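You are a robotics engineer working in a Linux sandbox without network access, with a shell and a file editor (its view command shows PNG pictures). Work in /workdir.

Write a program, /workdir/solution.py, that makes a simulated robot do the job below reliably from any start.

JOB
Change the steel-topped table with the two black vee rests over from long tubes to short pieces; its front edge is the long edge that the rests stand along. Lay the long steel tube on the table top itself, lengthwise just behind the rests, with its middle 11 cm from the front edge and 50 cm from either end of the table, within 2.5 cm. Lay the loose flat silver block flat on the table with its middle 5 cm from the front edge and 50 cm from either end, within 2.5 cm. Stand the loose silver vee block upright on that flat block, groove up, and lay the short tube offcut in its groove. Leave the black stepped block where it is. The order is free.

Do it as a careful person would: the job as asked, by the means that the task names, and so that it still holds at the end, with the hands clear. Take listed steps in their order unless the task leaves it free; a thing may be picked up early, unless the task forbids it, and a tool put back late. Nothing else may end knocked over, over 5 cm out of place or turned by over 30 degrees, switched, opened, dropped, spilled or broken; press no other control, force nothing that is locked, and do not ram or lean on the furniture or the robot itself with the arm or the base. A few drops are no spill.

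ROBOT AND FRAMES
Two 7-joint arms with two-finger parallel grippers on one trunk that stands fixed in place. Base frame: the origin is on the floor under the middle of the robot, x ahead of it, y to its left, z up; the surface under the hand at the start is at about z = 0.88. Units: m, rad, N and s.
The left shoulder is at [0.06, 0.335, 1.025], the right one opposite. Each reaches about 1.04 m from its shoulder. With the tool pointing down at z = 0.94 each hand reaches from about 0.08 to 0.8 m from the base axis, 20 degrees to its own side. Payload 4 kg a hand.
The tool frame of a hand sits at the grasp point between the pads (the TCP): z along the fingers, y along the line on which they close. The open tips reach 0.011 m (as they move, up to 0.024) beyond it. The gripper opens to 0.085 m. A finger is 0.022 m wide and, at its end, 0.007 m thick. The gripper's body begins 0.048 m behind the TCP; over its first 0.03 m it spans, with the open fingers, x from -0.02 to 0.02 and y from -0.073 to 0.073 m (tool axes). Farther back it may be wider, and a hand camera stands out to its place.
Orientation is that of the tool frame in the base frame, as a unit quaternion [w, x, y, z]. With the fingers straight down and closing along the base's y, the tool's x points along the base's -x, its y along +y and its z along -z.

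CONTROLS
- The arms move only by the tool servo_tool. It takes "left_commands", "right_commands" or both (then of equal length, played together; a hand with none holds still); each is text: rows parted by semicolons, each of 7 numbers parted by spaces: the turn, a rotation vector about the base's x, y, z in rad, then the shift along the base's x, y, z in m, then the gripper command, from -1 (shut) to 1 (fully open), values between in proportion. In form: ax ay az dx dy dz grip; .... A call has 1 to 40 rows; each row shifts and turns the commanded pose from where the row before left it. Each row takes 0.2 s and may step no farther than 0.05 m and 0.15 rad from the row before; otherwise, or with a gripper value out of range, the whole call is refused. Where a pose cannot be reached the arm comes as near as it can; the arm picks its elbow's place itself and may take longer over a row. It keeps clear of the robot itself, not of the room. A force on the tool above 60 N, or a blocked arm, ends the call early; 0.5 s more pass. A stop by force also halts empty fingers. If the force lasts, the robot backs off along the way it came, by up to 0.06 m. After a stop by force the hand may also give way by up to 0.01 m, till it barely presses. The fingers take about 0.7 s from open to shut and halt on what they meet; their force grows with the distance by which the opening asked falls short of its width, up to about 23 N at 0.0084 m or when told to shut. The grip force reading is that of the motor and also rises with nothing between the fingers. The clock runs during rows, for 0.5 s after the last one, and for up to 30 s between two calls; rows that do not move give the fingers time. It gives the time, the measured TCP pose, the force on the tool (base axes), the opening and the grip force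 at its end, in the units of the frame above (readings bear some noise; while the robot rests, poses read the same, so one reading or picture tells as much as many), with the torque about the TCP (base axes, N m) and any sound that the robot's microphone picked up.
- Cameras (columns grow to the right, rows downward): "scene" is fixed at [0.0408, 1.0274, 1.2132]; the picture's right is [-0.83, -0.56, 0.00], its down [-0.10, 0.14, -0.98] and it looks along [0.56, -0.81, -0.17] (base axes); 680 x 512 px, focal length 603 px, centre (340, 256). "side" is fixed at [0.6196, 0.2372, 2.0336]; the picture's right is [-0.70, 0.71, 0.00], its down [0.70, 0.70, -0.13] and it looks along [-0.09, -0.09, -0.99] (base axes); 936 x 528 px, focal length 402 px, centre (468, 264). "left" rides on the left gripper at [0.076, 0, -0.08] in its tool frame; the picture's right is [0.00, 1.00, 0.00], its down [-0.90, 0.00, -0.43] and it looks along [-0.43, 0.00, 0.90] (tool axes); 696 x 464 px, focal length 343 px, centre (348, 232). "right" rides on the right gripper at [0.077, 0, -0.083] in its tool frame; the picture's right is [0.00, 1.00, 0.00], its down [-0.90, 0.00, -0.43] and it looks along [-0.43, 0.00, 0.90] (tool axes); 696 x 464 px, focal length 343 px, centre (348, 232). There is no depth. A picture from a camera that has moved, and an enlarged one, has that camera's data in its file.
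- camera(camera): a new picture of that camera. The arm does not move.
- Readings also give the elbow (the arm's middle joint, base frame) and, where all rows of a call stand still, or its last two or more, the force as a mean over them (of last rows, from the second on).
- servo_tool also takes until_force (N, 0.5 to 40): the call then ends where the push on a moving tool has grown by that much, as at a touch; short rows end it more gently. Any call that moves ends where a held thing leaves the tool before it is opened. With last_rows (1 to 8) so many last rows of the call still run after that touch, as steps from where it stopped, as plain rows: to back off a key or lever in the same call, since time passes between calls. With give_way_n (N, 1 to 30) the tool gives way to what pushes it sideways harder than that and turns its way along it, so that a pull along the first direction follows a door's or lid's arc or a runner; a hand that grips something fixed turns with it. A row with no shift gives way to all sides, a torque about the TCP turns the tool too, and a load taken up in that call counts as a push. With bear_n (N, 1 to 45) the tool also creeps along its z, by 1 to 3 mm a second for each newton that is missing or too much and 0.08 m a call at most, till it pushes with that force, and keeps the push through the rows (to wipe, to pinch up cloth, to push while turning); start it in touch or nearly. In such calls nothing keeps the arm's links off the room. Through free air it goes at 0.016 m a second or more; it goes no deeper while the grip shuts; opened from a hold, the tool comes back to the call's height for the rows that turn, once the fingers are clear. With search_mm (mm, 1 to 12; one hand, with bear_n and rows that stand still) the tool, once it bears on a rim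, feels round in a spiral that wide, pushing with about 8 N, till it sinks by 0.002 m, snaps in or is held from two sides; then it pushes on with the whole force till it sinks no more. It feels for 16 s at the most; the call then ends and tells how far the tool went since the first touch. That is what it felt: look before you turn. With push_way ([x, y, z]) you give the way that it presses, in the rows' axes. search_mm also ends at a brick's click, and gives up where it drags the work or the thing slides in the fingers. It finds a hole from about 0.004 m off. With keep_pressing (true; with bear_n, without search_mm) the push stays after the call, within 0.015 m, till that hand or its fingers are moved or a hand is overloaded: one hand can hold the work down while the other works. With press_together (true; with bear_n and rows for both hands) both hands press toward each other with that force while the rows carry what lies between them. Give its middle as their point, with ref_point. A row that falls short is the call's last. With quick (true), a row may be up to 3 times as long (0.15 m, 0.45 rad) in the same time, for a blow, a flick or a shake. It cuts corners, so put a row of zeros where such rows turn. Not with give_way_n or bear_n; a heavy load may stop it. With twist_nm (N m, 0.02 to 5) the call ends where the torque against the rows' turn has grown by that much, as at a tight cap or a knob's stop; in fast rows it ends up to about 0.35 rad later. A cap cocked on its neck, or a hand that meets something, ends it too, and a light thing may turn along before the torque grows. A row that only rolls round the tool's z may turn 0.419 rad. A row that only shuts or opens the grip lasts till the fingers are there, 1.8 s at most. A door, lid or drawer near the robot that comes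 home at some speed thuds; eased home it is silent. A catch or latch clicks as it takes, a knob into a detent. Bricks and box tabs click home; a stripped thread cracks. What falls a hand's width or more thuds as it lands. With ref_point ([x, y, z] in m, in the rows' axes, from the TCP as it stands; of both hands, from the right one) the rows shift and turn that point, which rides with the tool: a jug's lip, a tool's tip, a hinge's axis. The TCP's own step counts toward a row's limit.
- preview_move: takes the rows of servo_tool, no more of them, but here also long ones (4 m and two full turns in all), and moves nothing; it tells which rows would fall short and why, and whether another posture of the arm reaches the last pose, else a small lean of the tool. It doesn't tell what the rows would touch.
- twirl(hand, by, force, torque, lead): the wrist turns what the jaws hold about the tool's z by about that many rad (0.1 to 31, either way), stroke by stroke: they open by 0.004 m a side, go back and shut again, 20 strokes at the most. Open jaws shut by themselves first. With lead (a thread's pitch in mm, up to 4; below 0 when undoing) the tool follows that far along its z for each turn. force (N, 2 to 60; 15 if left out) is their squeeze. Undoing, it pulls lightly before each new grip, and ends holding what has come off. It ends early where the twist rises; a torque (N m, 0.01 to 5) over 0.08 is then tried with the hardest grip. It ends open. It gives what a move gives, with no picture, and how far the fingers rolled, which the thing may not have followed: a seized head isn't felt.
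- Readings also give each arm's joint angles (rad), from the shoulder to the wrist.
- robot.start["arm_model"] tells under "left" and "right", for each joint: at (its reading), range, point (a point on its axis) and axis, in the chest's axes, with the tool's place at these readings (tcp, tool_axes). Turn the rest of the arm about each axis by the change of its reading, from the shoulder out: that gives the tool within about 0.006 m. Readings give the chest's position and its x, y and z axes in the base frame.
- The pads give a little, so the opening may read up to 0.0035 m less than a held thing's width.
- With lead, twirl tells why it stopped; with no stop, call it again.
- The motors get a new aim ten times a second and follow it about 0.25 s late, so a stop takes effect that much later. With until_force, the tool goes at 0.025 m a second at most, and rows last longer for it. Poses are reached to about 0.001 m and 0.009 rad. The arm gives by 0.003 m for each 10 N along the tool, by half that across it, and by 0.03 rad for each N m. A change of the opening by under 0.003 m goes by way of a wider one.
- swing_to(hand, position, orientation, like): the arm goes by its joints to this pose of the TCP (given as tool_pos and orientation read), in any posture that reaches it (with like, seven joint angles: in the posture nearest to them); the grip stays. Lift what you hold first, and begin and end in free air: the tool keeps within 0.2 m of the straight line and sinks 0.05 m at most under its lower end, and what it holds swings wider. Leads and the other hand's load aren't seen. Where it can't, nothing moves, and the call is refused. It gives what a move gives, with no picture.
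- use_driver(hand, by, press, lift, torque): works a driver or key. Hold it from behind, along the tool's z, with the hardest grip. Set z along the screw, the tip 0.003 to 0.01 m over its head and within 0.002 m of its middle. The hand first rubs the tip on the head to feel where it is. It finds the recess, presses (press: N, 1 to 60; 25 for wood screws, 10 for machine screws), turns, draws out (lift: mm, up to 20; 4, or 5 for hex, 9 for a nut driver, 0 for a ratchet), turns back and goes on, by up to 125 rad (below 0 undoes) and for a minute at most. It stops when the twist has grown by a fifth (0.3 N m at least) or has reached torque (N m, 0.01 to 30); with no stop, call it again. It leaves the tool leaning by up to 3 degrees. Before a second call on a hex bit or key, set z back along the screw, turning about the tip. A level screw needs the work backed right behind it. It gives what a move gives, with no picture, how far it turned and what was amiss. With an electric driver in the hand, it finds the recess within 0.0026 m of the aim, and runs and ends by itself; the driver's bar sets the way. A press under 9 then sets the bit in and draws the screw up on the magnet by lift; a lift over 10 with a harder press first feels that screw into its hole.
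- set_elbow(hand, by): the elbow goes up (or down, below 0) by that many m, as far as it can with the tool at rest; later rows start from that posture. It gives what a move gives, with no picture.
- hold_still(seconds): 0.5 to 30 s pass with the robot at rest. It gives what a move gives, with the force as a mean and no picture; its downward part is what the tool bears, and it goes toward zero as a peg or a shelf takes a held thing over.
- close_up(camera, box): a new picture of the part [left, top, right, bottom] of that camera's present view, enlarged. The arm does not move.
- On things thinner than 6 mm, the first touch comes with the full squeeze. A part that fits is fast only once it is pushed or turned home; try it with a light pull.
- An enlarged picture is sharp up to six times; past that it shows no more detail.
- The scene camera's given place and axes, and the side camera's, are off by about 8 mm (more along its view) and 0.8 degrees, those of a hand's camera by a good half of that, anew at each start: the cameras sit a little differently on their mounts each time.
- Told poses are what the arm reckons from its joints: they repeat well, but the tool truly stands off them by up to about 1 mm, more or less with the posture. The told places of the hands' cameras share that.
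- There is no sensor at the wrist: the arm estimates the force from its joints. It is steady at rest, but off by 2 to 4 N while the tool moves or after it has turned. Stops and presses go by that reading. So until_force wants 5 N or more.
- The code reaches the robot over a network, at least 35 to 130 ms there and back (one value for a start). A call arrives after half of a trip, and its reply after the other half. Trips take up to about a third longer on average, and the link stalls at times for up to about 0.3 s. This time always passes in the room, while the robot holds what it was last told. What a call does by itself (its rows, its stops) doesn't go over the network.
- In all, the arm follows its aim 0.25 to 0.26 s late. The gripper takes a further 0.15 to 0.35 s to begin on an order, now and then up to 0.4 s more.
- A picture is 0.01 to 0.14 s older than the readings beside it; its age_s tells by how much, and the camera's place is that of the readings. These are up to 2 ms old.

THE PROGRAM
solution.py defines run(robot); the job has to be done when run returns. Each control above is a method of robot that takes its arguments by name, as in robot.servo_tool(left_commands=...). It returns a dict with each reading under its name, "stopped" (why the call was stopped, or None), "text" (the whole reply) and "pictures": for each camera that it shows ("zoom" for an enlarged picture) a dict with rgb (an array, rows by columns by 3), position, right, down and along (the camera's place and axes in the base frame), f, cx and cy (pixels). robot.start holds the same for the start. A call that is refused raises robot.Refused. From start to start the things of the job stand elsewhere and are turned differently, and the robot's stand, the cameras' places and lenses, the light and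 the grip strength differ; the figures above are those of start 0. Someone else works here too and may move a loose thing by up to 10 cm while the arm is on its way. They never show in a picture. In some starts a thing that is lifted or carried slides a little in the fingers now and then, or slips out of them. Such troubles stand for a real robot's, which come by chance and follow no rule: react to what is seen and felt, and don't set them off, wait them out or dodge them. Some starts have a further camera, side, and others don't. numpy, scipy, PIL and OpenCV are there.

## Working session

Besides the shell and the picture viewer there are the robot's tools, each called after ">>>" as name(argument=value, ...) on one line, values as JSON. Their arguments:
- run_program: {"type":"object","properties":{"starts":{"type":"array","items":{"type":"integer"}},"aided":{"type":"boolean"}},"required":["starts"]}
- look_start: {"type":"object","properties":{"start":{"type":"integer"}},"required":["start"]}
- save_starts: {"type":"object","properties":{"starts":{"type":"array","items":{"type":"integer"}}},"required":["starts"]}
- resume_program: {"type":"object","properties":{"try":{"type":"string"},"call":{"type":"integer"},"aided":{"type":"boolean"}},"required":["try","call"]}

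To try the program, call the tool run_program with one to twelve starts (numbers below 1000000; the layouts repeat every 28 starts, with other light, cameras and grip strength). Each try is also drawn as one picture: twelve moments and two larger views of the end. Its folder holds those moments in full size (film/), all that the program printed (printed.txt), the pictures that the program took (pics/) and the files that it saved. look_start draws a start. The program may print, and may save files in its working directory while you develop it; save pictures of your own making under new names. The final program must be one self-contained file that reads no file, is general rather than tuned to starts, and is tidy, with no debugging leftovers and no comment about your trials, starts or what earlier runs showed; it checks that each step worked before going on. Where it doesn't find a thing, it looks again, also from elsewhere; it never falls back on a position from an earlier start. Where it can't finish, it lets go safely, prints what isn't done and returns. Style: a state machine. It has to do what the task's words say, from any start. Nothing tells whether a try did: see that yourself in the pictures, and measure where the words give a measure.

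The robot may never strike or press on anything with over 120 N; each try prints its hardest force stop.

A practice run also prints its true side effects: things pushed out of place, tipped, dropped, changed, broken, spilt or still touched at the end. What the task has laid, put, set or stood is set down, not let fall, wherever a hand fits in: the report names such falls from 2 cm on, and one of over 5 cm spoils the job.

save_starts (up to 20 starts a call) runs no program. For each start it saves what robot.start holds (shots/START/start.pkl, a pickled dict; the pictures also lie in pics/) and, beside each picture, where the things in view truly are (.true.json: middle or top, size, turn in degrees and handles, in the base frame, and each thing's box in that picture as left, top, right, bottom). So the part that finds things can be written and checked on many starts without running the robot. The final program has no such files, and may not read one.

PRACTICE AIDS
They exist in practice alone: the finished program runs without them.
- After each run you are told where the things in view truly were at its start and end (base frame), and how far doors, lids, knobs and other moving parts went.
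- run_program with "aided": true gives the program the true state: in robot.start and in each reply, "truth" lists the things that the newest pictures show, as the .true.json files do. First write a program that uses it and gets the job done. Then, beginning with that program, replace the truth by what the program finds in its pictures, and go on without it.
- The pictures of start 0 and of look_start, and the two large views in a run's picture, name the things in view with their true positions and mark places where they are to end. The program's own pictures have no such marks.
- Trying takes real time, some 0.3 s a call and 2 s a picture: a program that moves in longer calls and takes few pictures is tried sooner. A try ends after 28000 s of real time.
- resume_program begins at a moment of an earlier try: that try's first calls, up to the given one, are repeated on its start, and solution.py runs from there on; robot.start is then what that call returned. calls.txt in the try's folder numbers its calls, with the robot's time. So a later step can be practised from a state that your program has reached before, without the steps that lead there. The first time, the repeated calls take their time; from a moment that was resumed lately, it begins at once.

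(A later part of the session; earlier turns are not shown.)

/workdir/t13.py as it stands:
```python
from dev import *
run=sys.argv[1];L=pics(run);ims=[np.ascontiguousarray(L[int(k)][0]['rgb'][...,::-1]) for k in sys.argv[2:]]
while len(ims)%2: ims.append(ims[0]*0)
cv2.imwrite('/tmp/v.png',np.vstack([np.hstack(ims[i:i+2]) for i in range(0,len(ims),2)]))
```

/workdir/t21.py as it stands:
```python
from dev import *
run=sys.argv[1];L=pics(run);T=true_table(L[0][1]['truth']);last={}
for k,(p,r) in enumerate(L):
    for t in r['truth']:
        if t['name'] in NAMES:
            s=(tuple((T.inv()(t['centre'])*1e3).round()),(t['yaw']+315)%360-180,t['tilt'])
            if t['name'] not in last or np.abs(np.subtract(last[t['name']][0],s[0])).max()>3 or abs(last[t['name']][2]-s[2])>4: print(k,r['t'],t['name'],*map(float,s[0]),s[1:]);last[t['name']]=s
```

```bash
cd /workdir && cat > lg.sh <<'E'
#!/bin/bash
# lg.sh run pattern count [all]
f=runs/$1/log.txt
awk -v p="$2" '$0~p{s=1} s' $f | if [ -z "$4" ]; then grep -v "^  #"; else sed -E 's/\[[-0-9. ]+\] (stop.*)?$/\1/'; fi | sed -E 's/ +/ /g; s/^STATE (\w+).*/>\1/; s/ block| tube|long |sighting //g' | cut -c1-150 | head -$3 | tr '\n' '~' | sed -E 's/~ pic/ pic/g; s/(>[A-Z_]+)~/\1 /g; s/~/\n/g'; echo
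E
chmod +x lg.sh; python t21.py 014_start31; ./lg.sh 014_start31 "REVIEW vee" 75
```

```text
0 15.0 long tube 0.0 60.0 39.0 (0.0, 0)
0 15.0 setup block -370.0 60.0 12.0 (90.0, 0)
0 15.0 vee block 390.0 81.0 22.0 (0.0, 0)
0 15.0 tube offcut 465.0 69.0 12.0 (0.0, 0)
4 31.6 step block -459.0 50.0 25.0 (90.0, 0)
9 80.3 long tube 0.0 60.0 39.0 (0.0, 7)
19 148.6 long tube -0.0 98.0 12.0 (0.0, 8)
25 180.9 setup block -342.0 32.0 40.0 (90.0, 0)
26 185.6 setup block 0.0 50.0 34.0 (0.0, 0)
27 196.1 setup block 0.0 52.0 12.0 (0.0, 0)
31 223.5 vee block 391.0 80.0 62.0 (0.0, 0)
32 233.7 vee block 284.0 36.0 27.0 (43.0, 90)
>REVIEW pic 28 pic 29
vee [390.1 79.9 22.5] yaw 0.1 tilt 0 0.76 2.0 TRUE [390. 80.2 22.7] 0.0 0
tube offcut [464.1 69. 12.5] yaw -0.1 tilt 0 0.75 2.0 TRUE [465. 68.8 12.7] 0.0 0
>APPROACH plan vee [-0.4 50.7 47.5] yaw 90.3 tilt 0 pick [389.4 79.9 30. ] yaw 0.1 tilt 15 0.05 0.072 pull 0.0  pic 30
vee [389.2 79.9 22.5] yaw -0.0 tilt 0 0.84 1.0 TRUE [390. 80.2 22.7] 0.0 0
>GRIP >LIFT lifted -0.0002 pic 31
in hand vee [389.2 79.8 61. ] yaw 0.0 tilt 0 0.95 [-0.0011 0.0001 -0.0006 -0. 0.0093 0. ] TRUE [390.7 79.5 62.7] 0.0 0
>CARRY >RELEASE >CHECK >CHOOSE >SEARCH pic 32 pic 33 pic 34 pic 35 pic 36
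vee [283.1 34.8 27.5] yaw 21.9 tilt 90 0.78 5.0 TRUE [283.9 35. 27.7] 43.0 90
>CHOOSE >APPROACH plan vee [370. 42. 22.5] yaw 135.0 tilt 0 pick [284.3 35.2 38. ] yaw -158.1 tilt 38 0.05 0.072 pull 0.0 park pic 37
vee [284. 35.7 27.5] yaw 22.1 tilt 90 0.0 1.0 TRUE [283.9 35. 27.7] 43.0 90
>CHOOSE >SEARCH pic 38 pic 39 pic 40 pic 41 pic 42
vee [283.3 34.8 27.5] yaw 22.0 tilt 90 0.75 5.0 TRUE [283.9 35. 27.7] 43.0 90
>CHOOSE >APPROACH plan vee [370. 42. 22.5] yaw 135.0 tilt 0 pick [284.4 35.3 38. ] yaw -158.0 tilt 38 0.05 0.072 pull 0.0 park pic 43
vee [283.8 35.7 27.5] yaw 22.3 tilt 90 0.0 1.0 TRUE [283.9 35. 27.7] 43.0 90
>CHOOSE >SEARCH pic 44 pic 45 pic 46 pic 47 pic 48
vee [283.1 34.8 27.5] yaw 22.0 tilt 90 0.73 5.0 TRUE [283.9 35. 27.7] 43.0 90
>CHOOSE >APPROACH plan vee [370. 42. 22.5] yaw 135.0 tilt 0 pick [284.2 35.3 38. ] yaw -158.0 tilt 37 0.05 0.072 pull 0.0 park pic 49
vee [284.2 35.9 27.5] yaw 22.1 tilt 90 0.0 1.0 TRUE [283.9 35. 27.7] 43.0 90
>CHOOSE >SEARCH pic 50 pic 51 pic 52 pic 53 pic 54
vee [283.2 35. 27.5] yaw 21.9 tilt 90 0.73 5.0 TRUE [283.9 35. 27.7] 43.0 90
>CHOOSE >APPROACH plan vee [370. 42. 22.5] yaw 135.0 tilt 0 pick [284.3 35.5 38. ] yaw -158.1 tilt 38 0.05 0.072 pull 0.0 park pic 55
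vee [283.8 35.7 27.5] yaw 22.3 tilt 90 0.0 1.0 TRUE [283.9 35. 27.7] 43.0 90
>CHOOSE >SEARCH pic 56 pic 57 pic 58 pic 59
```

```bash
cd /workdir && ./lg.sh 014_start32 "APPROACH vee" 70; echo ======; ./lg.sh 014_start33 "GRIP vee" 60
```

```text
>APPROACH plan vee [-80.8 50.5 47.5] yaw 89.4 tilt 0 pick [362.1 108.3 30.2] yaw 110.5 tilt 0 0.05 0.058 pull 0.0 
plan vee [-80.8 50.5 47.5] yaw 179.4 tilt 0 pick [362.1 108.3 30.2] yaw 110.5 tilt 0 0.05 0.058 pull 0.0 
plan vee [-80.8 50.5 47.5] yaw -0.6 tilt 0 pick [362.1 108.3 30.2] yaw 110.5 tilt 0 0.05 0.058 pull 0.0 
plan vee [-80.8 50.5 47.5] yaw 89.4 tilt 0 pick [364.7 101.4 32.3] yaw 110.5 tilt 38 0.05 0.058 pull 0.0 
plan vee [-80.8 50.5 47.5] yaw 179.4 tilt 0 pick [364.7 101.4 32.3] yaw 110.5 tilt 38 0.05 0.058 pull 0.0  pic 26
vee [362.1 108.2 22.5] yaw 110.0 tilt 0 0.81 1.0 TRUE [362. 108.5 22.1] 110.0 0
>GRIP >LIFT lifted 0.0 pic 27
in hand vee [362.6 108.6 45.5] yaw 109.9 tilt 0 0.91 [-0.0005 -0.0003 0.0015 0. 0.004 0. ] TRUE [362.7 109.2 46.1] 110.0 0
>CARRY >AIM pic 28
in hand vee [-81.1 50.2 58.6] yaw 179.3 tilt 4 0.88 [-0.0057 -0.0001 0.0074 0. 0.0603 0. ] TRUE [-81.4 49.9 60.1] 179.0 6
below flat [-80.6 50.5 12.5] yaw -0.7 tilt 0 0.75 0.36 TRUE [-0. 50.6 12.1] -180.0 0
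share 1 lift 0.0
>SET_DOWN left -0.026
>RELEASE >CHECK pic 29 pic 30 pic 31
vee [-77.7 54.1 47.5] yaw -178.5 tilt 0 0.47 3.0 TRUE [-80. 51.3 22.1] 179.0 0
>CHOOSE >SEARCH pic 32 pic 33 pic 34 pic 35 pic 36
vee [-78. 72.4 47.4] yaw -1.1 tilt 90 0.41 4.9 TRUE [-80. 51.3 22.1] 179.0 0 pic 37 pic 38 pic 39 pic 40 pic 41
vee [-82. 51.1 58.6] yaw -2.1 tilt 80 0.45 4.9 TRUE [-80. 51.3 22.1] 179.0 0 pic 42 pic 43 pic 44 pic 45 pic 46
vee [ 3.2 48.2 28.3] yaw 89.2 tilt 51 0.41 5.0 TRUE [-80. 51.3 22.1] 179.0 0 pic 47 pic 48 pic 49 pic 50 pic 51
vee [-340. 134.1 53.1] yaw 159.3 tilt 89 0.41 4.9 TRUE [-80. 51.3 22.1] 179.0 0 pic 52 pic 53 pic 54 pic 55 pic 56
vee [288.1 122.6 37.8] yaw -101.9 tilt 86 0.4 4.8 TRUE [-80. 51.3 22.1] 179.0 0
>CHOOSE >REVIEW pic 57 pic 58
flat [-75.4 50. 12.5] yaw 0.1 tilt 0 0.45 2.0 TRUE [-0. 50.6 12.1] -180.0 0
>APPROACH plan flat [-0. 50. 12.5] yaw 0.0 tilt 0 pick [-75.4 50. 18. ] yaw 90.1 tilt 0 0.075 0.085 pull 0.0  pic 59
flat [-75.3 43.6 12.5] yaw -0.4 tilt 0 0.56 1.0 TRUE [-0. 50.6 12.1] -180.0 0
>CHOOSE >REVIEW 
======
>GRIP >LIFT lifted 0.0022 pic 21
in hand vee [443.3 75.1 53.5] yaw 152.7 tilt 4 0.5 [-0.0005 -0.0002 0.0036 -0. 0.0755 0. ] TRUE [457.2 68.2 55.5] -27.0 0
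>PUT_BACK >AIM pic 22
in hand vee [443.6 75. 53.4] yaw 152.7 tilt 4 0.5 [-0.0008 -0.0001 0.0035 0. 0.0707 -0. ] TRUE [457.2 68.2 55.5] -27.0 0
share 0 lift None
>SET_DOWN left 0.002
>RELEASE >CHECK pic 23
vee [458.2 68.1 22.5] yaw 153.9 tilt 0 0.78 1.0 TRUE [457.9 68.9 22.5] -26.0 0
>CHOOSE >REVIEW pic 24 pic 25
tube offcut [362.5 80.3 12.5] yaw 165.9 tilt 0 0.72 2.0 TRUE [363.1 79.1 12.5] -14.0 0
vee [457.2 69. 22.5] yaw 153.8 tilt 0 0.66 1.6 TRUE [457.9 68.9 22.5] -26.0 0
>APPROACH plan vee [-0.9 50.6 47.5] yaw 90.1 tilt 0 pick [464.5 65.4 34.2] yaw 153.8 tilt 30 0.05 0.058 pull 0.0  pic 26
vee [458.1 68. 22.5] yaw 153.7 tilt 0 0.78 1.0 TRUE [457.9 68.9 22.5] -26.0 0
>GRIP >LIFT lifted 0.0006 pic 27
in hand vee [458.8 68.1 57.9] yaw 153.4 tilt 2 0.87 [-0.001 0.0001 0.0001 0. -0.033 0. ] TRUE [457.9 68.9 59.5] -26.0 0
>CARRY >AIM pic 28
in hand vee [-1.2 50.1 69.7] yaw 90.2 tilt 2 0.91 [ 0.0005 -0.0001 -0. 0. 0.0093 -0. ] TRUE [-1.1 51.4 70.5] -90.0 1
below flat [-0.9 50.6 12.5] yaw 0.1 tilt 0 0.0 0 TRUE [ 1. 52.1 12.5] -180.0 0
share 1 lift 0.0
>SET_DOWN left 0.0003
>RELEASE >CHECK pic 29
vee [-1.5 49.2 47.5] yaw 90.0 tilt 0 0.78 1.0 TRUE [-1.1 50. 47.5] -90.0 0
>CHOOSE >REVIEW pic 30 pic 31
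tube offcut [362.2 79.4 12.5] yaw 165.3 tilt 0 0.66 2.0 TRUE [363.1 79.1 12.5] -14.0 0
! fake _mv(VEE,-.08,0,0)
>APPROACH plan offcut [-81.5 49.2 68.7] yaw -90.0 tilt 0 pick [362.2 79.4 25.4] yaw 75.3 tilt 0 0.052 0.066 pull 0.0  pic 32
tube offcut [362.3 79.9 12.5] yaw 165.3 tilt 0 0.83 1.0 TRUE [363.1 79.1 12.5] -14.0 0
>GRIP >LIFT lifted -0.0005 pic 33
in hand offcut [362.2 79.5 33.9] yaw 165.6 tilt 0 1.0 [-0.0009 0. 0.0002 -0. 0. 0. ] TRUE [362.4 79.8 34.5] -14.0 0
>CARRY >AIM 
```

```bash
cd /workdir && ./lg.sh 014_start33 "AIM tube" 12 all; ./lg.sh 014_start31 "CARRY vee" 4 all;  ./lg.sh 014_start37 "CARRY flat" 6 all; ./lg.sh 014_start35 "APPROACH long" 40; grep -h "preview\|no way" runs/014_start32/log.txt | head -4; python t13.py 014_start31 32 37; cp /tmp/v.png /tmp/v1.png; python t13.py 014_start32 28 32 29 59; python -c "
import cv2,numpy as np;cv2.imwrite('/tmp/v.png',np.vstack([cv2.imread('/tmp/v1.png'),cv2.imread('/tmp/v.png')]))"
```

```text
>AIM pic 34
in hand offcut [-80.8 49.4 94. ] yaw -90.2 tilt 0 0.94 [-0.0007 0. -0.0004 0. -0. -0. ] TRUE [-81. 49.6 94.5] 90.0 0
below vee [-81.4 49. 47.5] yaw 88.6 tilt 0 0.33 0.7 TRUE [-61.2 48.1 37.5] -130.0 28
share 1 lift 0.004
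 #143 servo 247.7 [-82. 49.5 106.7] F [-0.9, 0.0, -1.2] w 0.0521 38.8 
>SET_DOWN  #144 servo 250.1 [-83.3 49.6 84.2] F [0.8, -1.5, 0.2] w 0.0521 38.7 
left -0.0011
>RELEASE  #145 servo 251.2 [-83.3 49.6 84.5] F [1.3, -2.3, 1.5] w 0.0588 0.2 
 #146 servo 253.2 [-83.9 49.3 153.7] F [0.5, 0.8, 0.1] w 0.0588 0.2 [ 0.2 0.8 0.2 0.8 -0.1 1.6 -0.9] heard: thud, thud

>CARRY  #133 servo 226.4 [228.2 60.3 101.1] F [-0.5, -0.3, -0.1] w 0.0 12.3 stopped in row 9 (left hand): the held thing left the tool; the commanded pose is
>RELEASE  #134 servo 228.4 [214.2 47.9 170.1] F [-2.0, -0.4, -0.3] w 0.0 12.8 

>CARRY ! injected drop
 #69 servo 129.0 [-80.4 57.6 114.8] F [0.0, 0.1, -0.3] w 0.0 29.9 
>RELEASE  #70 servo 131.3 [-67.6 19.5 185.1] F [0.0, 1.3, -0.7] w 0.0 30.2 
>CHECK 
>APPROACH plan tube [ 0. 97.5 12.5] yaw -0.0 tilt 0 pick [-59.6 60. 52.5] yaw 180.0 tilt 0 0.025 0.047 pull 0.0  pic 8
tube [-59.6 60.1 36.3] yaw 0.0 tilt 0 0.87 0.4 TRUE [ 1.2 60. 38.9] 0.0 0
>GRIP >LIFT lifted 0.0006
>CARRY ! injected drop
>RELEASE >CHECK >CHOOSE >SEARCH pic 9 pic 10 pic 11 pic 12 pic 13 pic 14 pic 15 pic 16 pic 17
tube [54.7 97.5 11.4] yaw 0.0 tilt 0 0.75 4.9 TRUE [54.9 96.8 11.9] 0.0 21
>CHOOSE >APPROACH ! stopped Traceback (most recent call last):
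 File "solution.py", line 1347, in run
 state = getattr(self, state.name.lower())()
 File "solution.py", line 1660, in approach
 raise Stuck(f"the hand finds no way to move the {part.name}")
<run_path>.Stuck: the hand finds no way to move the tube

>WITHDRAW real 210.00366044044495 cpu 25.072590965
```

View /tmp/v.png

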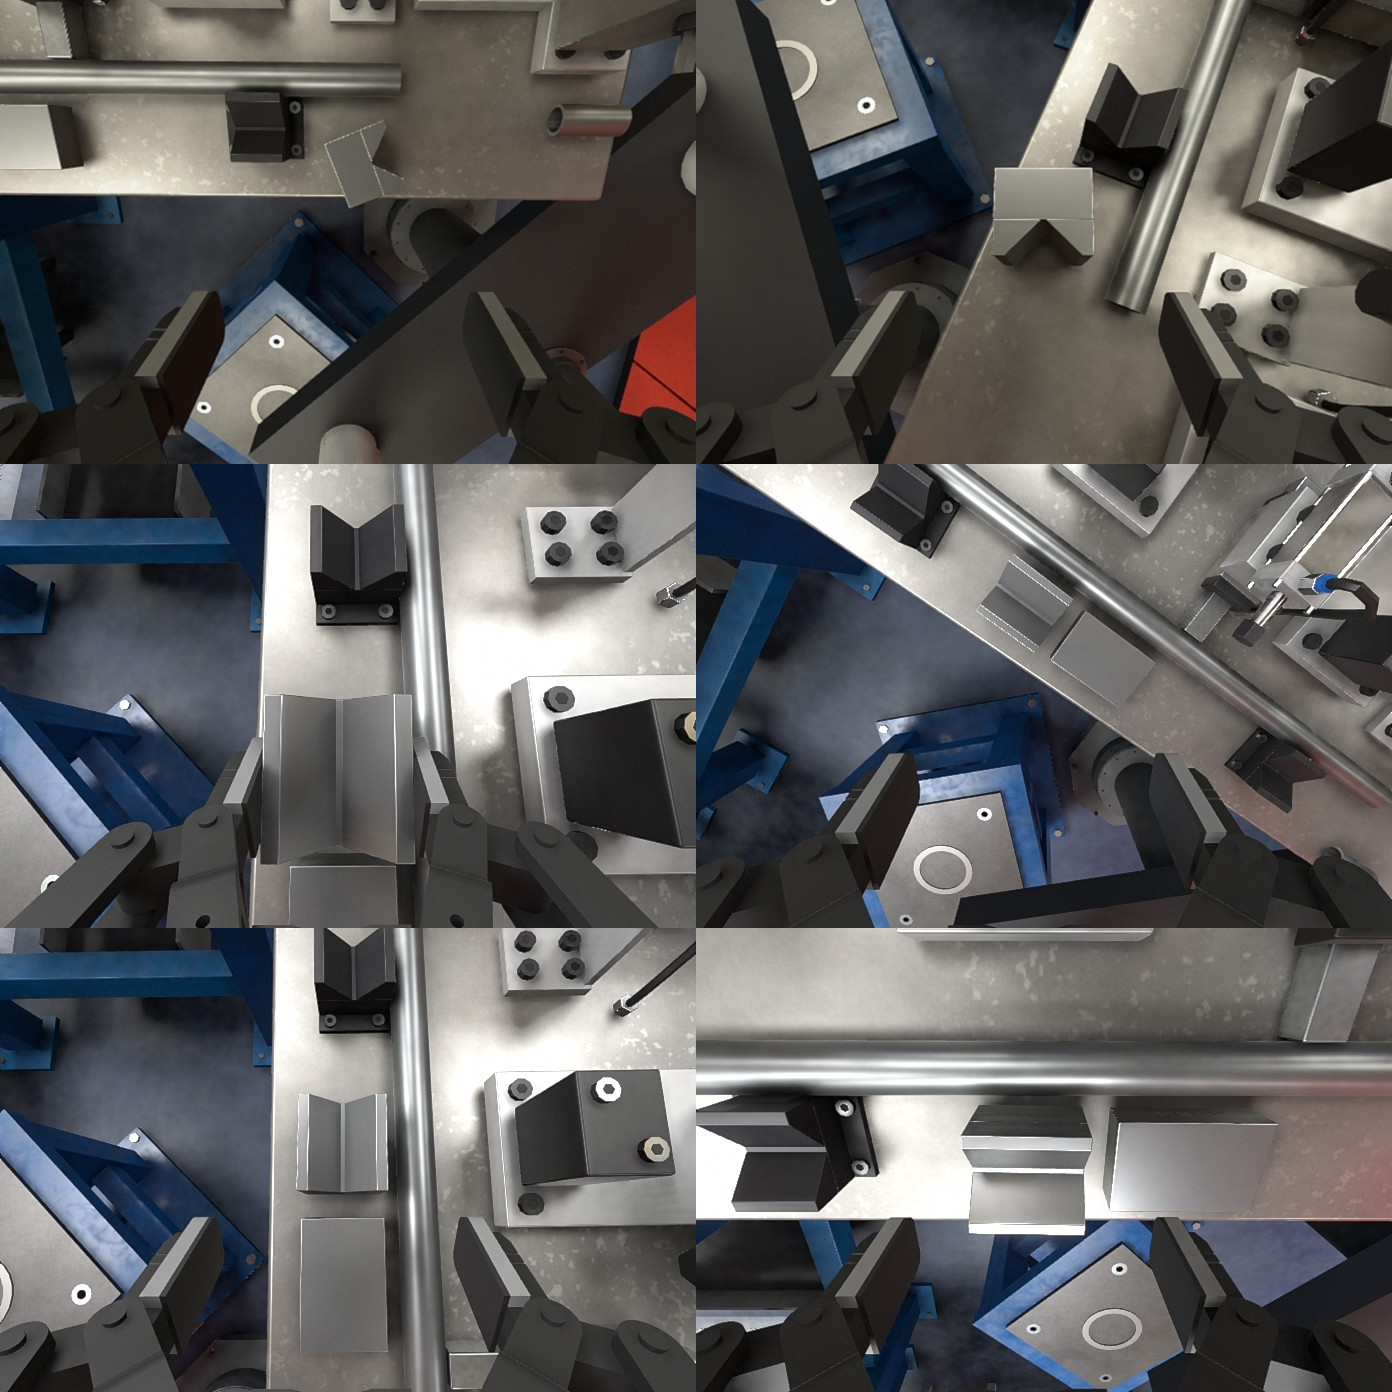

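```bash
cd /workdir && awk '/APPROACH vee/{s=1} s' runs/014_start32/log.txt | head -14 | cut -c1-260; echo; awk '/STATE ORIENT/{s=1} s' runs/014_start34/log.txt | head -14 | cut -c1-200; grep -A6 "fake _flip" runs/014_start34/log.txt | cut -c1-200; python anom.py 014_start34 014_start36 014_start38; pip list 2>/dev/null | tr -s ' ' | tr '\n' ';'
```

```text
STATE APPROACH vee block
plan vee block [-80.8  50.5  47.5] yaw 89.4 tilt 0 pick [362.1 108.3  30.2] yaw 110.5 tilt 0 0.05 0.058 pull 0.0 
  #105 servo 186.6 [362.  109.9 107.9] F [-1.2, 3.3, 12.0] w 0.0851 0.3 [ 1.1  0.6  0.3  1.2 -0.2  1.3 -0.4] 
plan vee block [-80.8  50.5  47.5] yaw 179.4 tilt 0 pick [362.1 108.3  30.2] yaw 110.5 tilt 0 0.05 0.058 pull 0.0 
  #108 servo 195.1 [358.7  85.8 103.1] F [-16.4, 32.2, 17.7] w 0.0845 0.0 [ 1.1  0.6  0.3  1.3 -0.2  1.3 -0.3] 
plan vee block [-80.8  50.5  47.5] yaw -0.6 tilt 0 pick [362.1 108.3  30.2] yaw 110.5 tilt 0 0.05 0.058 pull 0.0 
  #111 servo 204.8 [358.9 128.1 106.7] F [-3.1, 21.5, 22.4] w 0.0851 0.1 [ 1.1  0.7  0.3  1.1 -0.2  1.4 -0.4] 
plan vee block [-80.8  50.5  47.5] yaw 89.4 tilt 0 pick [364.7 101.4  32.3] yaw 110.5 tilt 38 0.05 0.058 pull 0.0 
  #114 servo 212.7 [390.8  52.1  86. ] F [-0.1, -0.7, -0.5] w 0.0851 0.0 [ 1.8  0.4  0.6  1.9  0.5  0.5 -1.3] 
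plan vee block [-80.8  50.5  47.5] yaw 179.4 tilt 0 pick [364.7 101.4  32.3] yaw 110.5 tilt 38 0.05 0.058 pull 0.0 
  #117 servo 220.5 [383.7  51.1 102.5] F [-1.5, 0.6, 0.2] w 0.0851 0.1 [ 1.8  0.3  0.7  2.   0.6  0.5 -1.3] 
  pic 26
sighting vee block [362.1 108.2  22.5] yaw 110.0 tilt 0 0.81 1.0 TRUE [362.  108.5  22.1] 110.0 0
STATE GRIP vee block

STATE ORIENT None
table 0.65
  #7 servo 22.7 [  56.3 -154.4  345.2] F [-3.7, 2.4, 0.3] w 0.0851 0.0 [ 0.4 -0.1  0.4  1.4  0.1  1.6 -0.1] 
  #8 swing 28.3 [  56.3 -154.4  345.2] F [-5.3, 2.2, 1.7] w 0.0851 0.1 [ 0.4 -0.1  0.4  1.4  0.1  1.6 -0.1] 
  #9 swing 30.2 [ 23.8  26.7 266.5] F [-4.3, 3.0, 0.8] w 0.0851 0.1 [ 0.3  0.4  0.2  1.1 -0.1  1.5  0. ] 
STATE SURVEY None
  pic 2
  #12 servo 34.2 [378.6 -13.9 199.4] F [-3.5, 2.2, 0.3] w 0.0851 0.0 [ 0.7  0.1 -0.2  1.7  0.   1.2 -0. ] 
  pic 3
  #15 servo 36.7 [300.4  73.7 209.3] F [-4.6, 2.1, 0.8] w 0.0851 0.1 [ 0.6  0.4 -0.2  1.2  0.1  1.5  0.1] 
  pic 4
  #18 servo 39.7 [479.   46.8 210.2] F [-2.7, 2.6, -0.1] w 0.0851 0.0 [ 1.   0.4 -0.3  1.2  0.1  1.5 -0.3] 
  pic 5
  #21 servo 45.7 [-300.     3.3  185.5] F [-4.8, 2.3, 0.4] w 0.0851 0.0 [-0.2  0.9  0.3  0.5 -0.2  1.4  0.1] 
! fake _flip()
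! flipped
  #59 servo 105.6 [ 40.8 -49.1 259.7] F [0.7, 0.6, 0.3] w 0.0851 0.1 [ 0.3 -0.2  0.2  2.   0.1  0.5 -0.1] 
  #60 swing 109.8 [ 40.4 -48.4 259.8] F [0.1, 1.8, 0.2] w 0.0851 0.0 [-1.  -0.3 -0.8  2.  -0.6  0.7  0.6] 
  #61 set_e 112.2 [ 40.5 -48.3 259.5] F [0.8, 1.9, -0.1] w 0.0851 0.1 [-0.2 -0.2 -0.3  2.  -0.2  0.5  0.2] 
STATE REVIEW flat block
  #63 servo 115.8 [-275.4  -13.7  187.5] F [-1.5, 1.5, -1.4] w 0.0851 0.1 [-0.3  0.8 -0.1  0.7  0.1  1.3 -0. ] 
014_start34 [1, 1, 1, 1] ! fake _J.look_around() ; ! fake _flip() ; ! flipped ; ! fake _mv(OFFCUT,.07,.05,50) ; REVI:offcut q0.14; REVI:offcut err[71. 52.  0.] q0.14; SEARCH:offcut
014_start36 [1, 1, 2, 2] ! injected drop ; SEARCH:vee; ! injected drop ; SEARCH:offcut
014_start38 [1, 1, 1] ! fake 1/0 ; ! stopped Traceback (most recent call last): 
```

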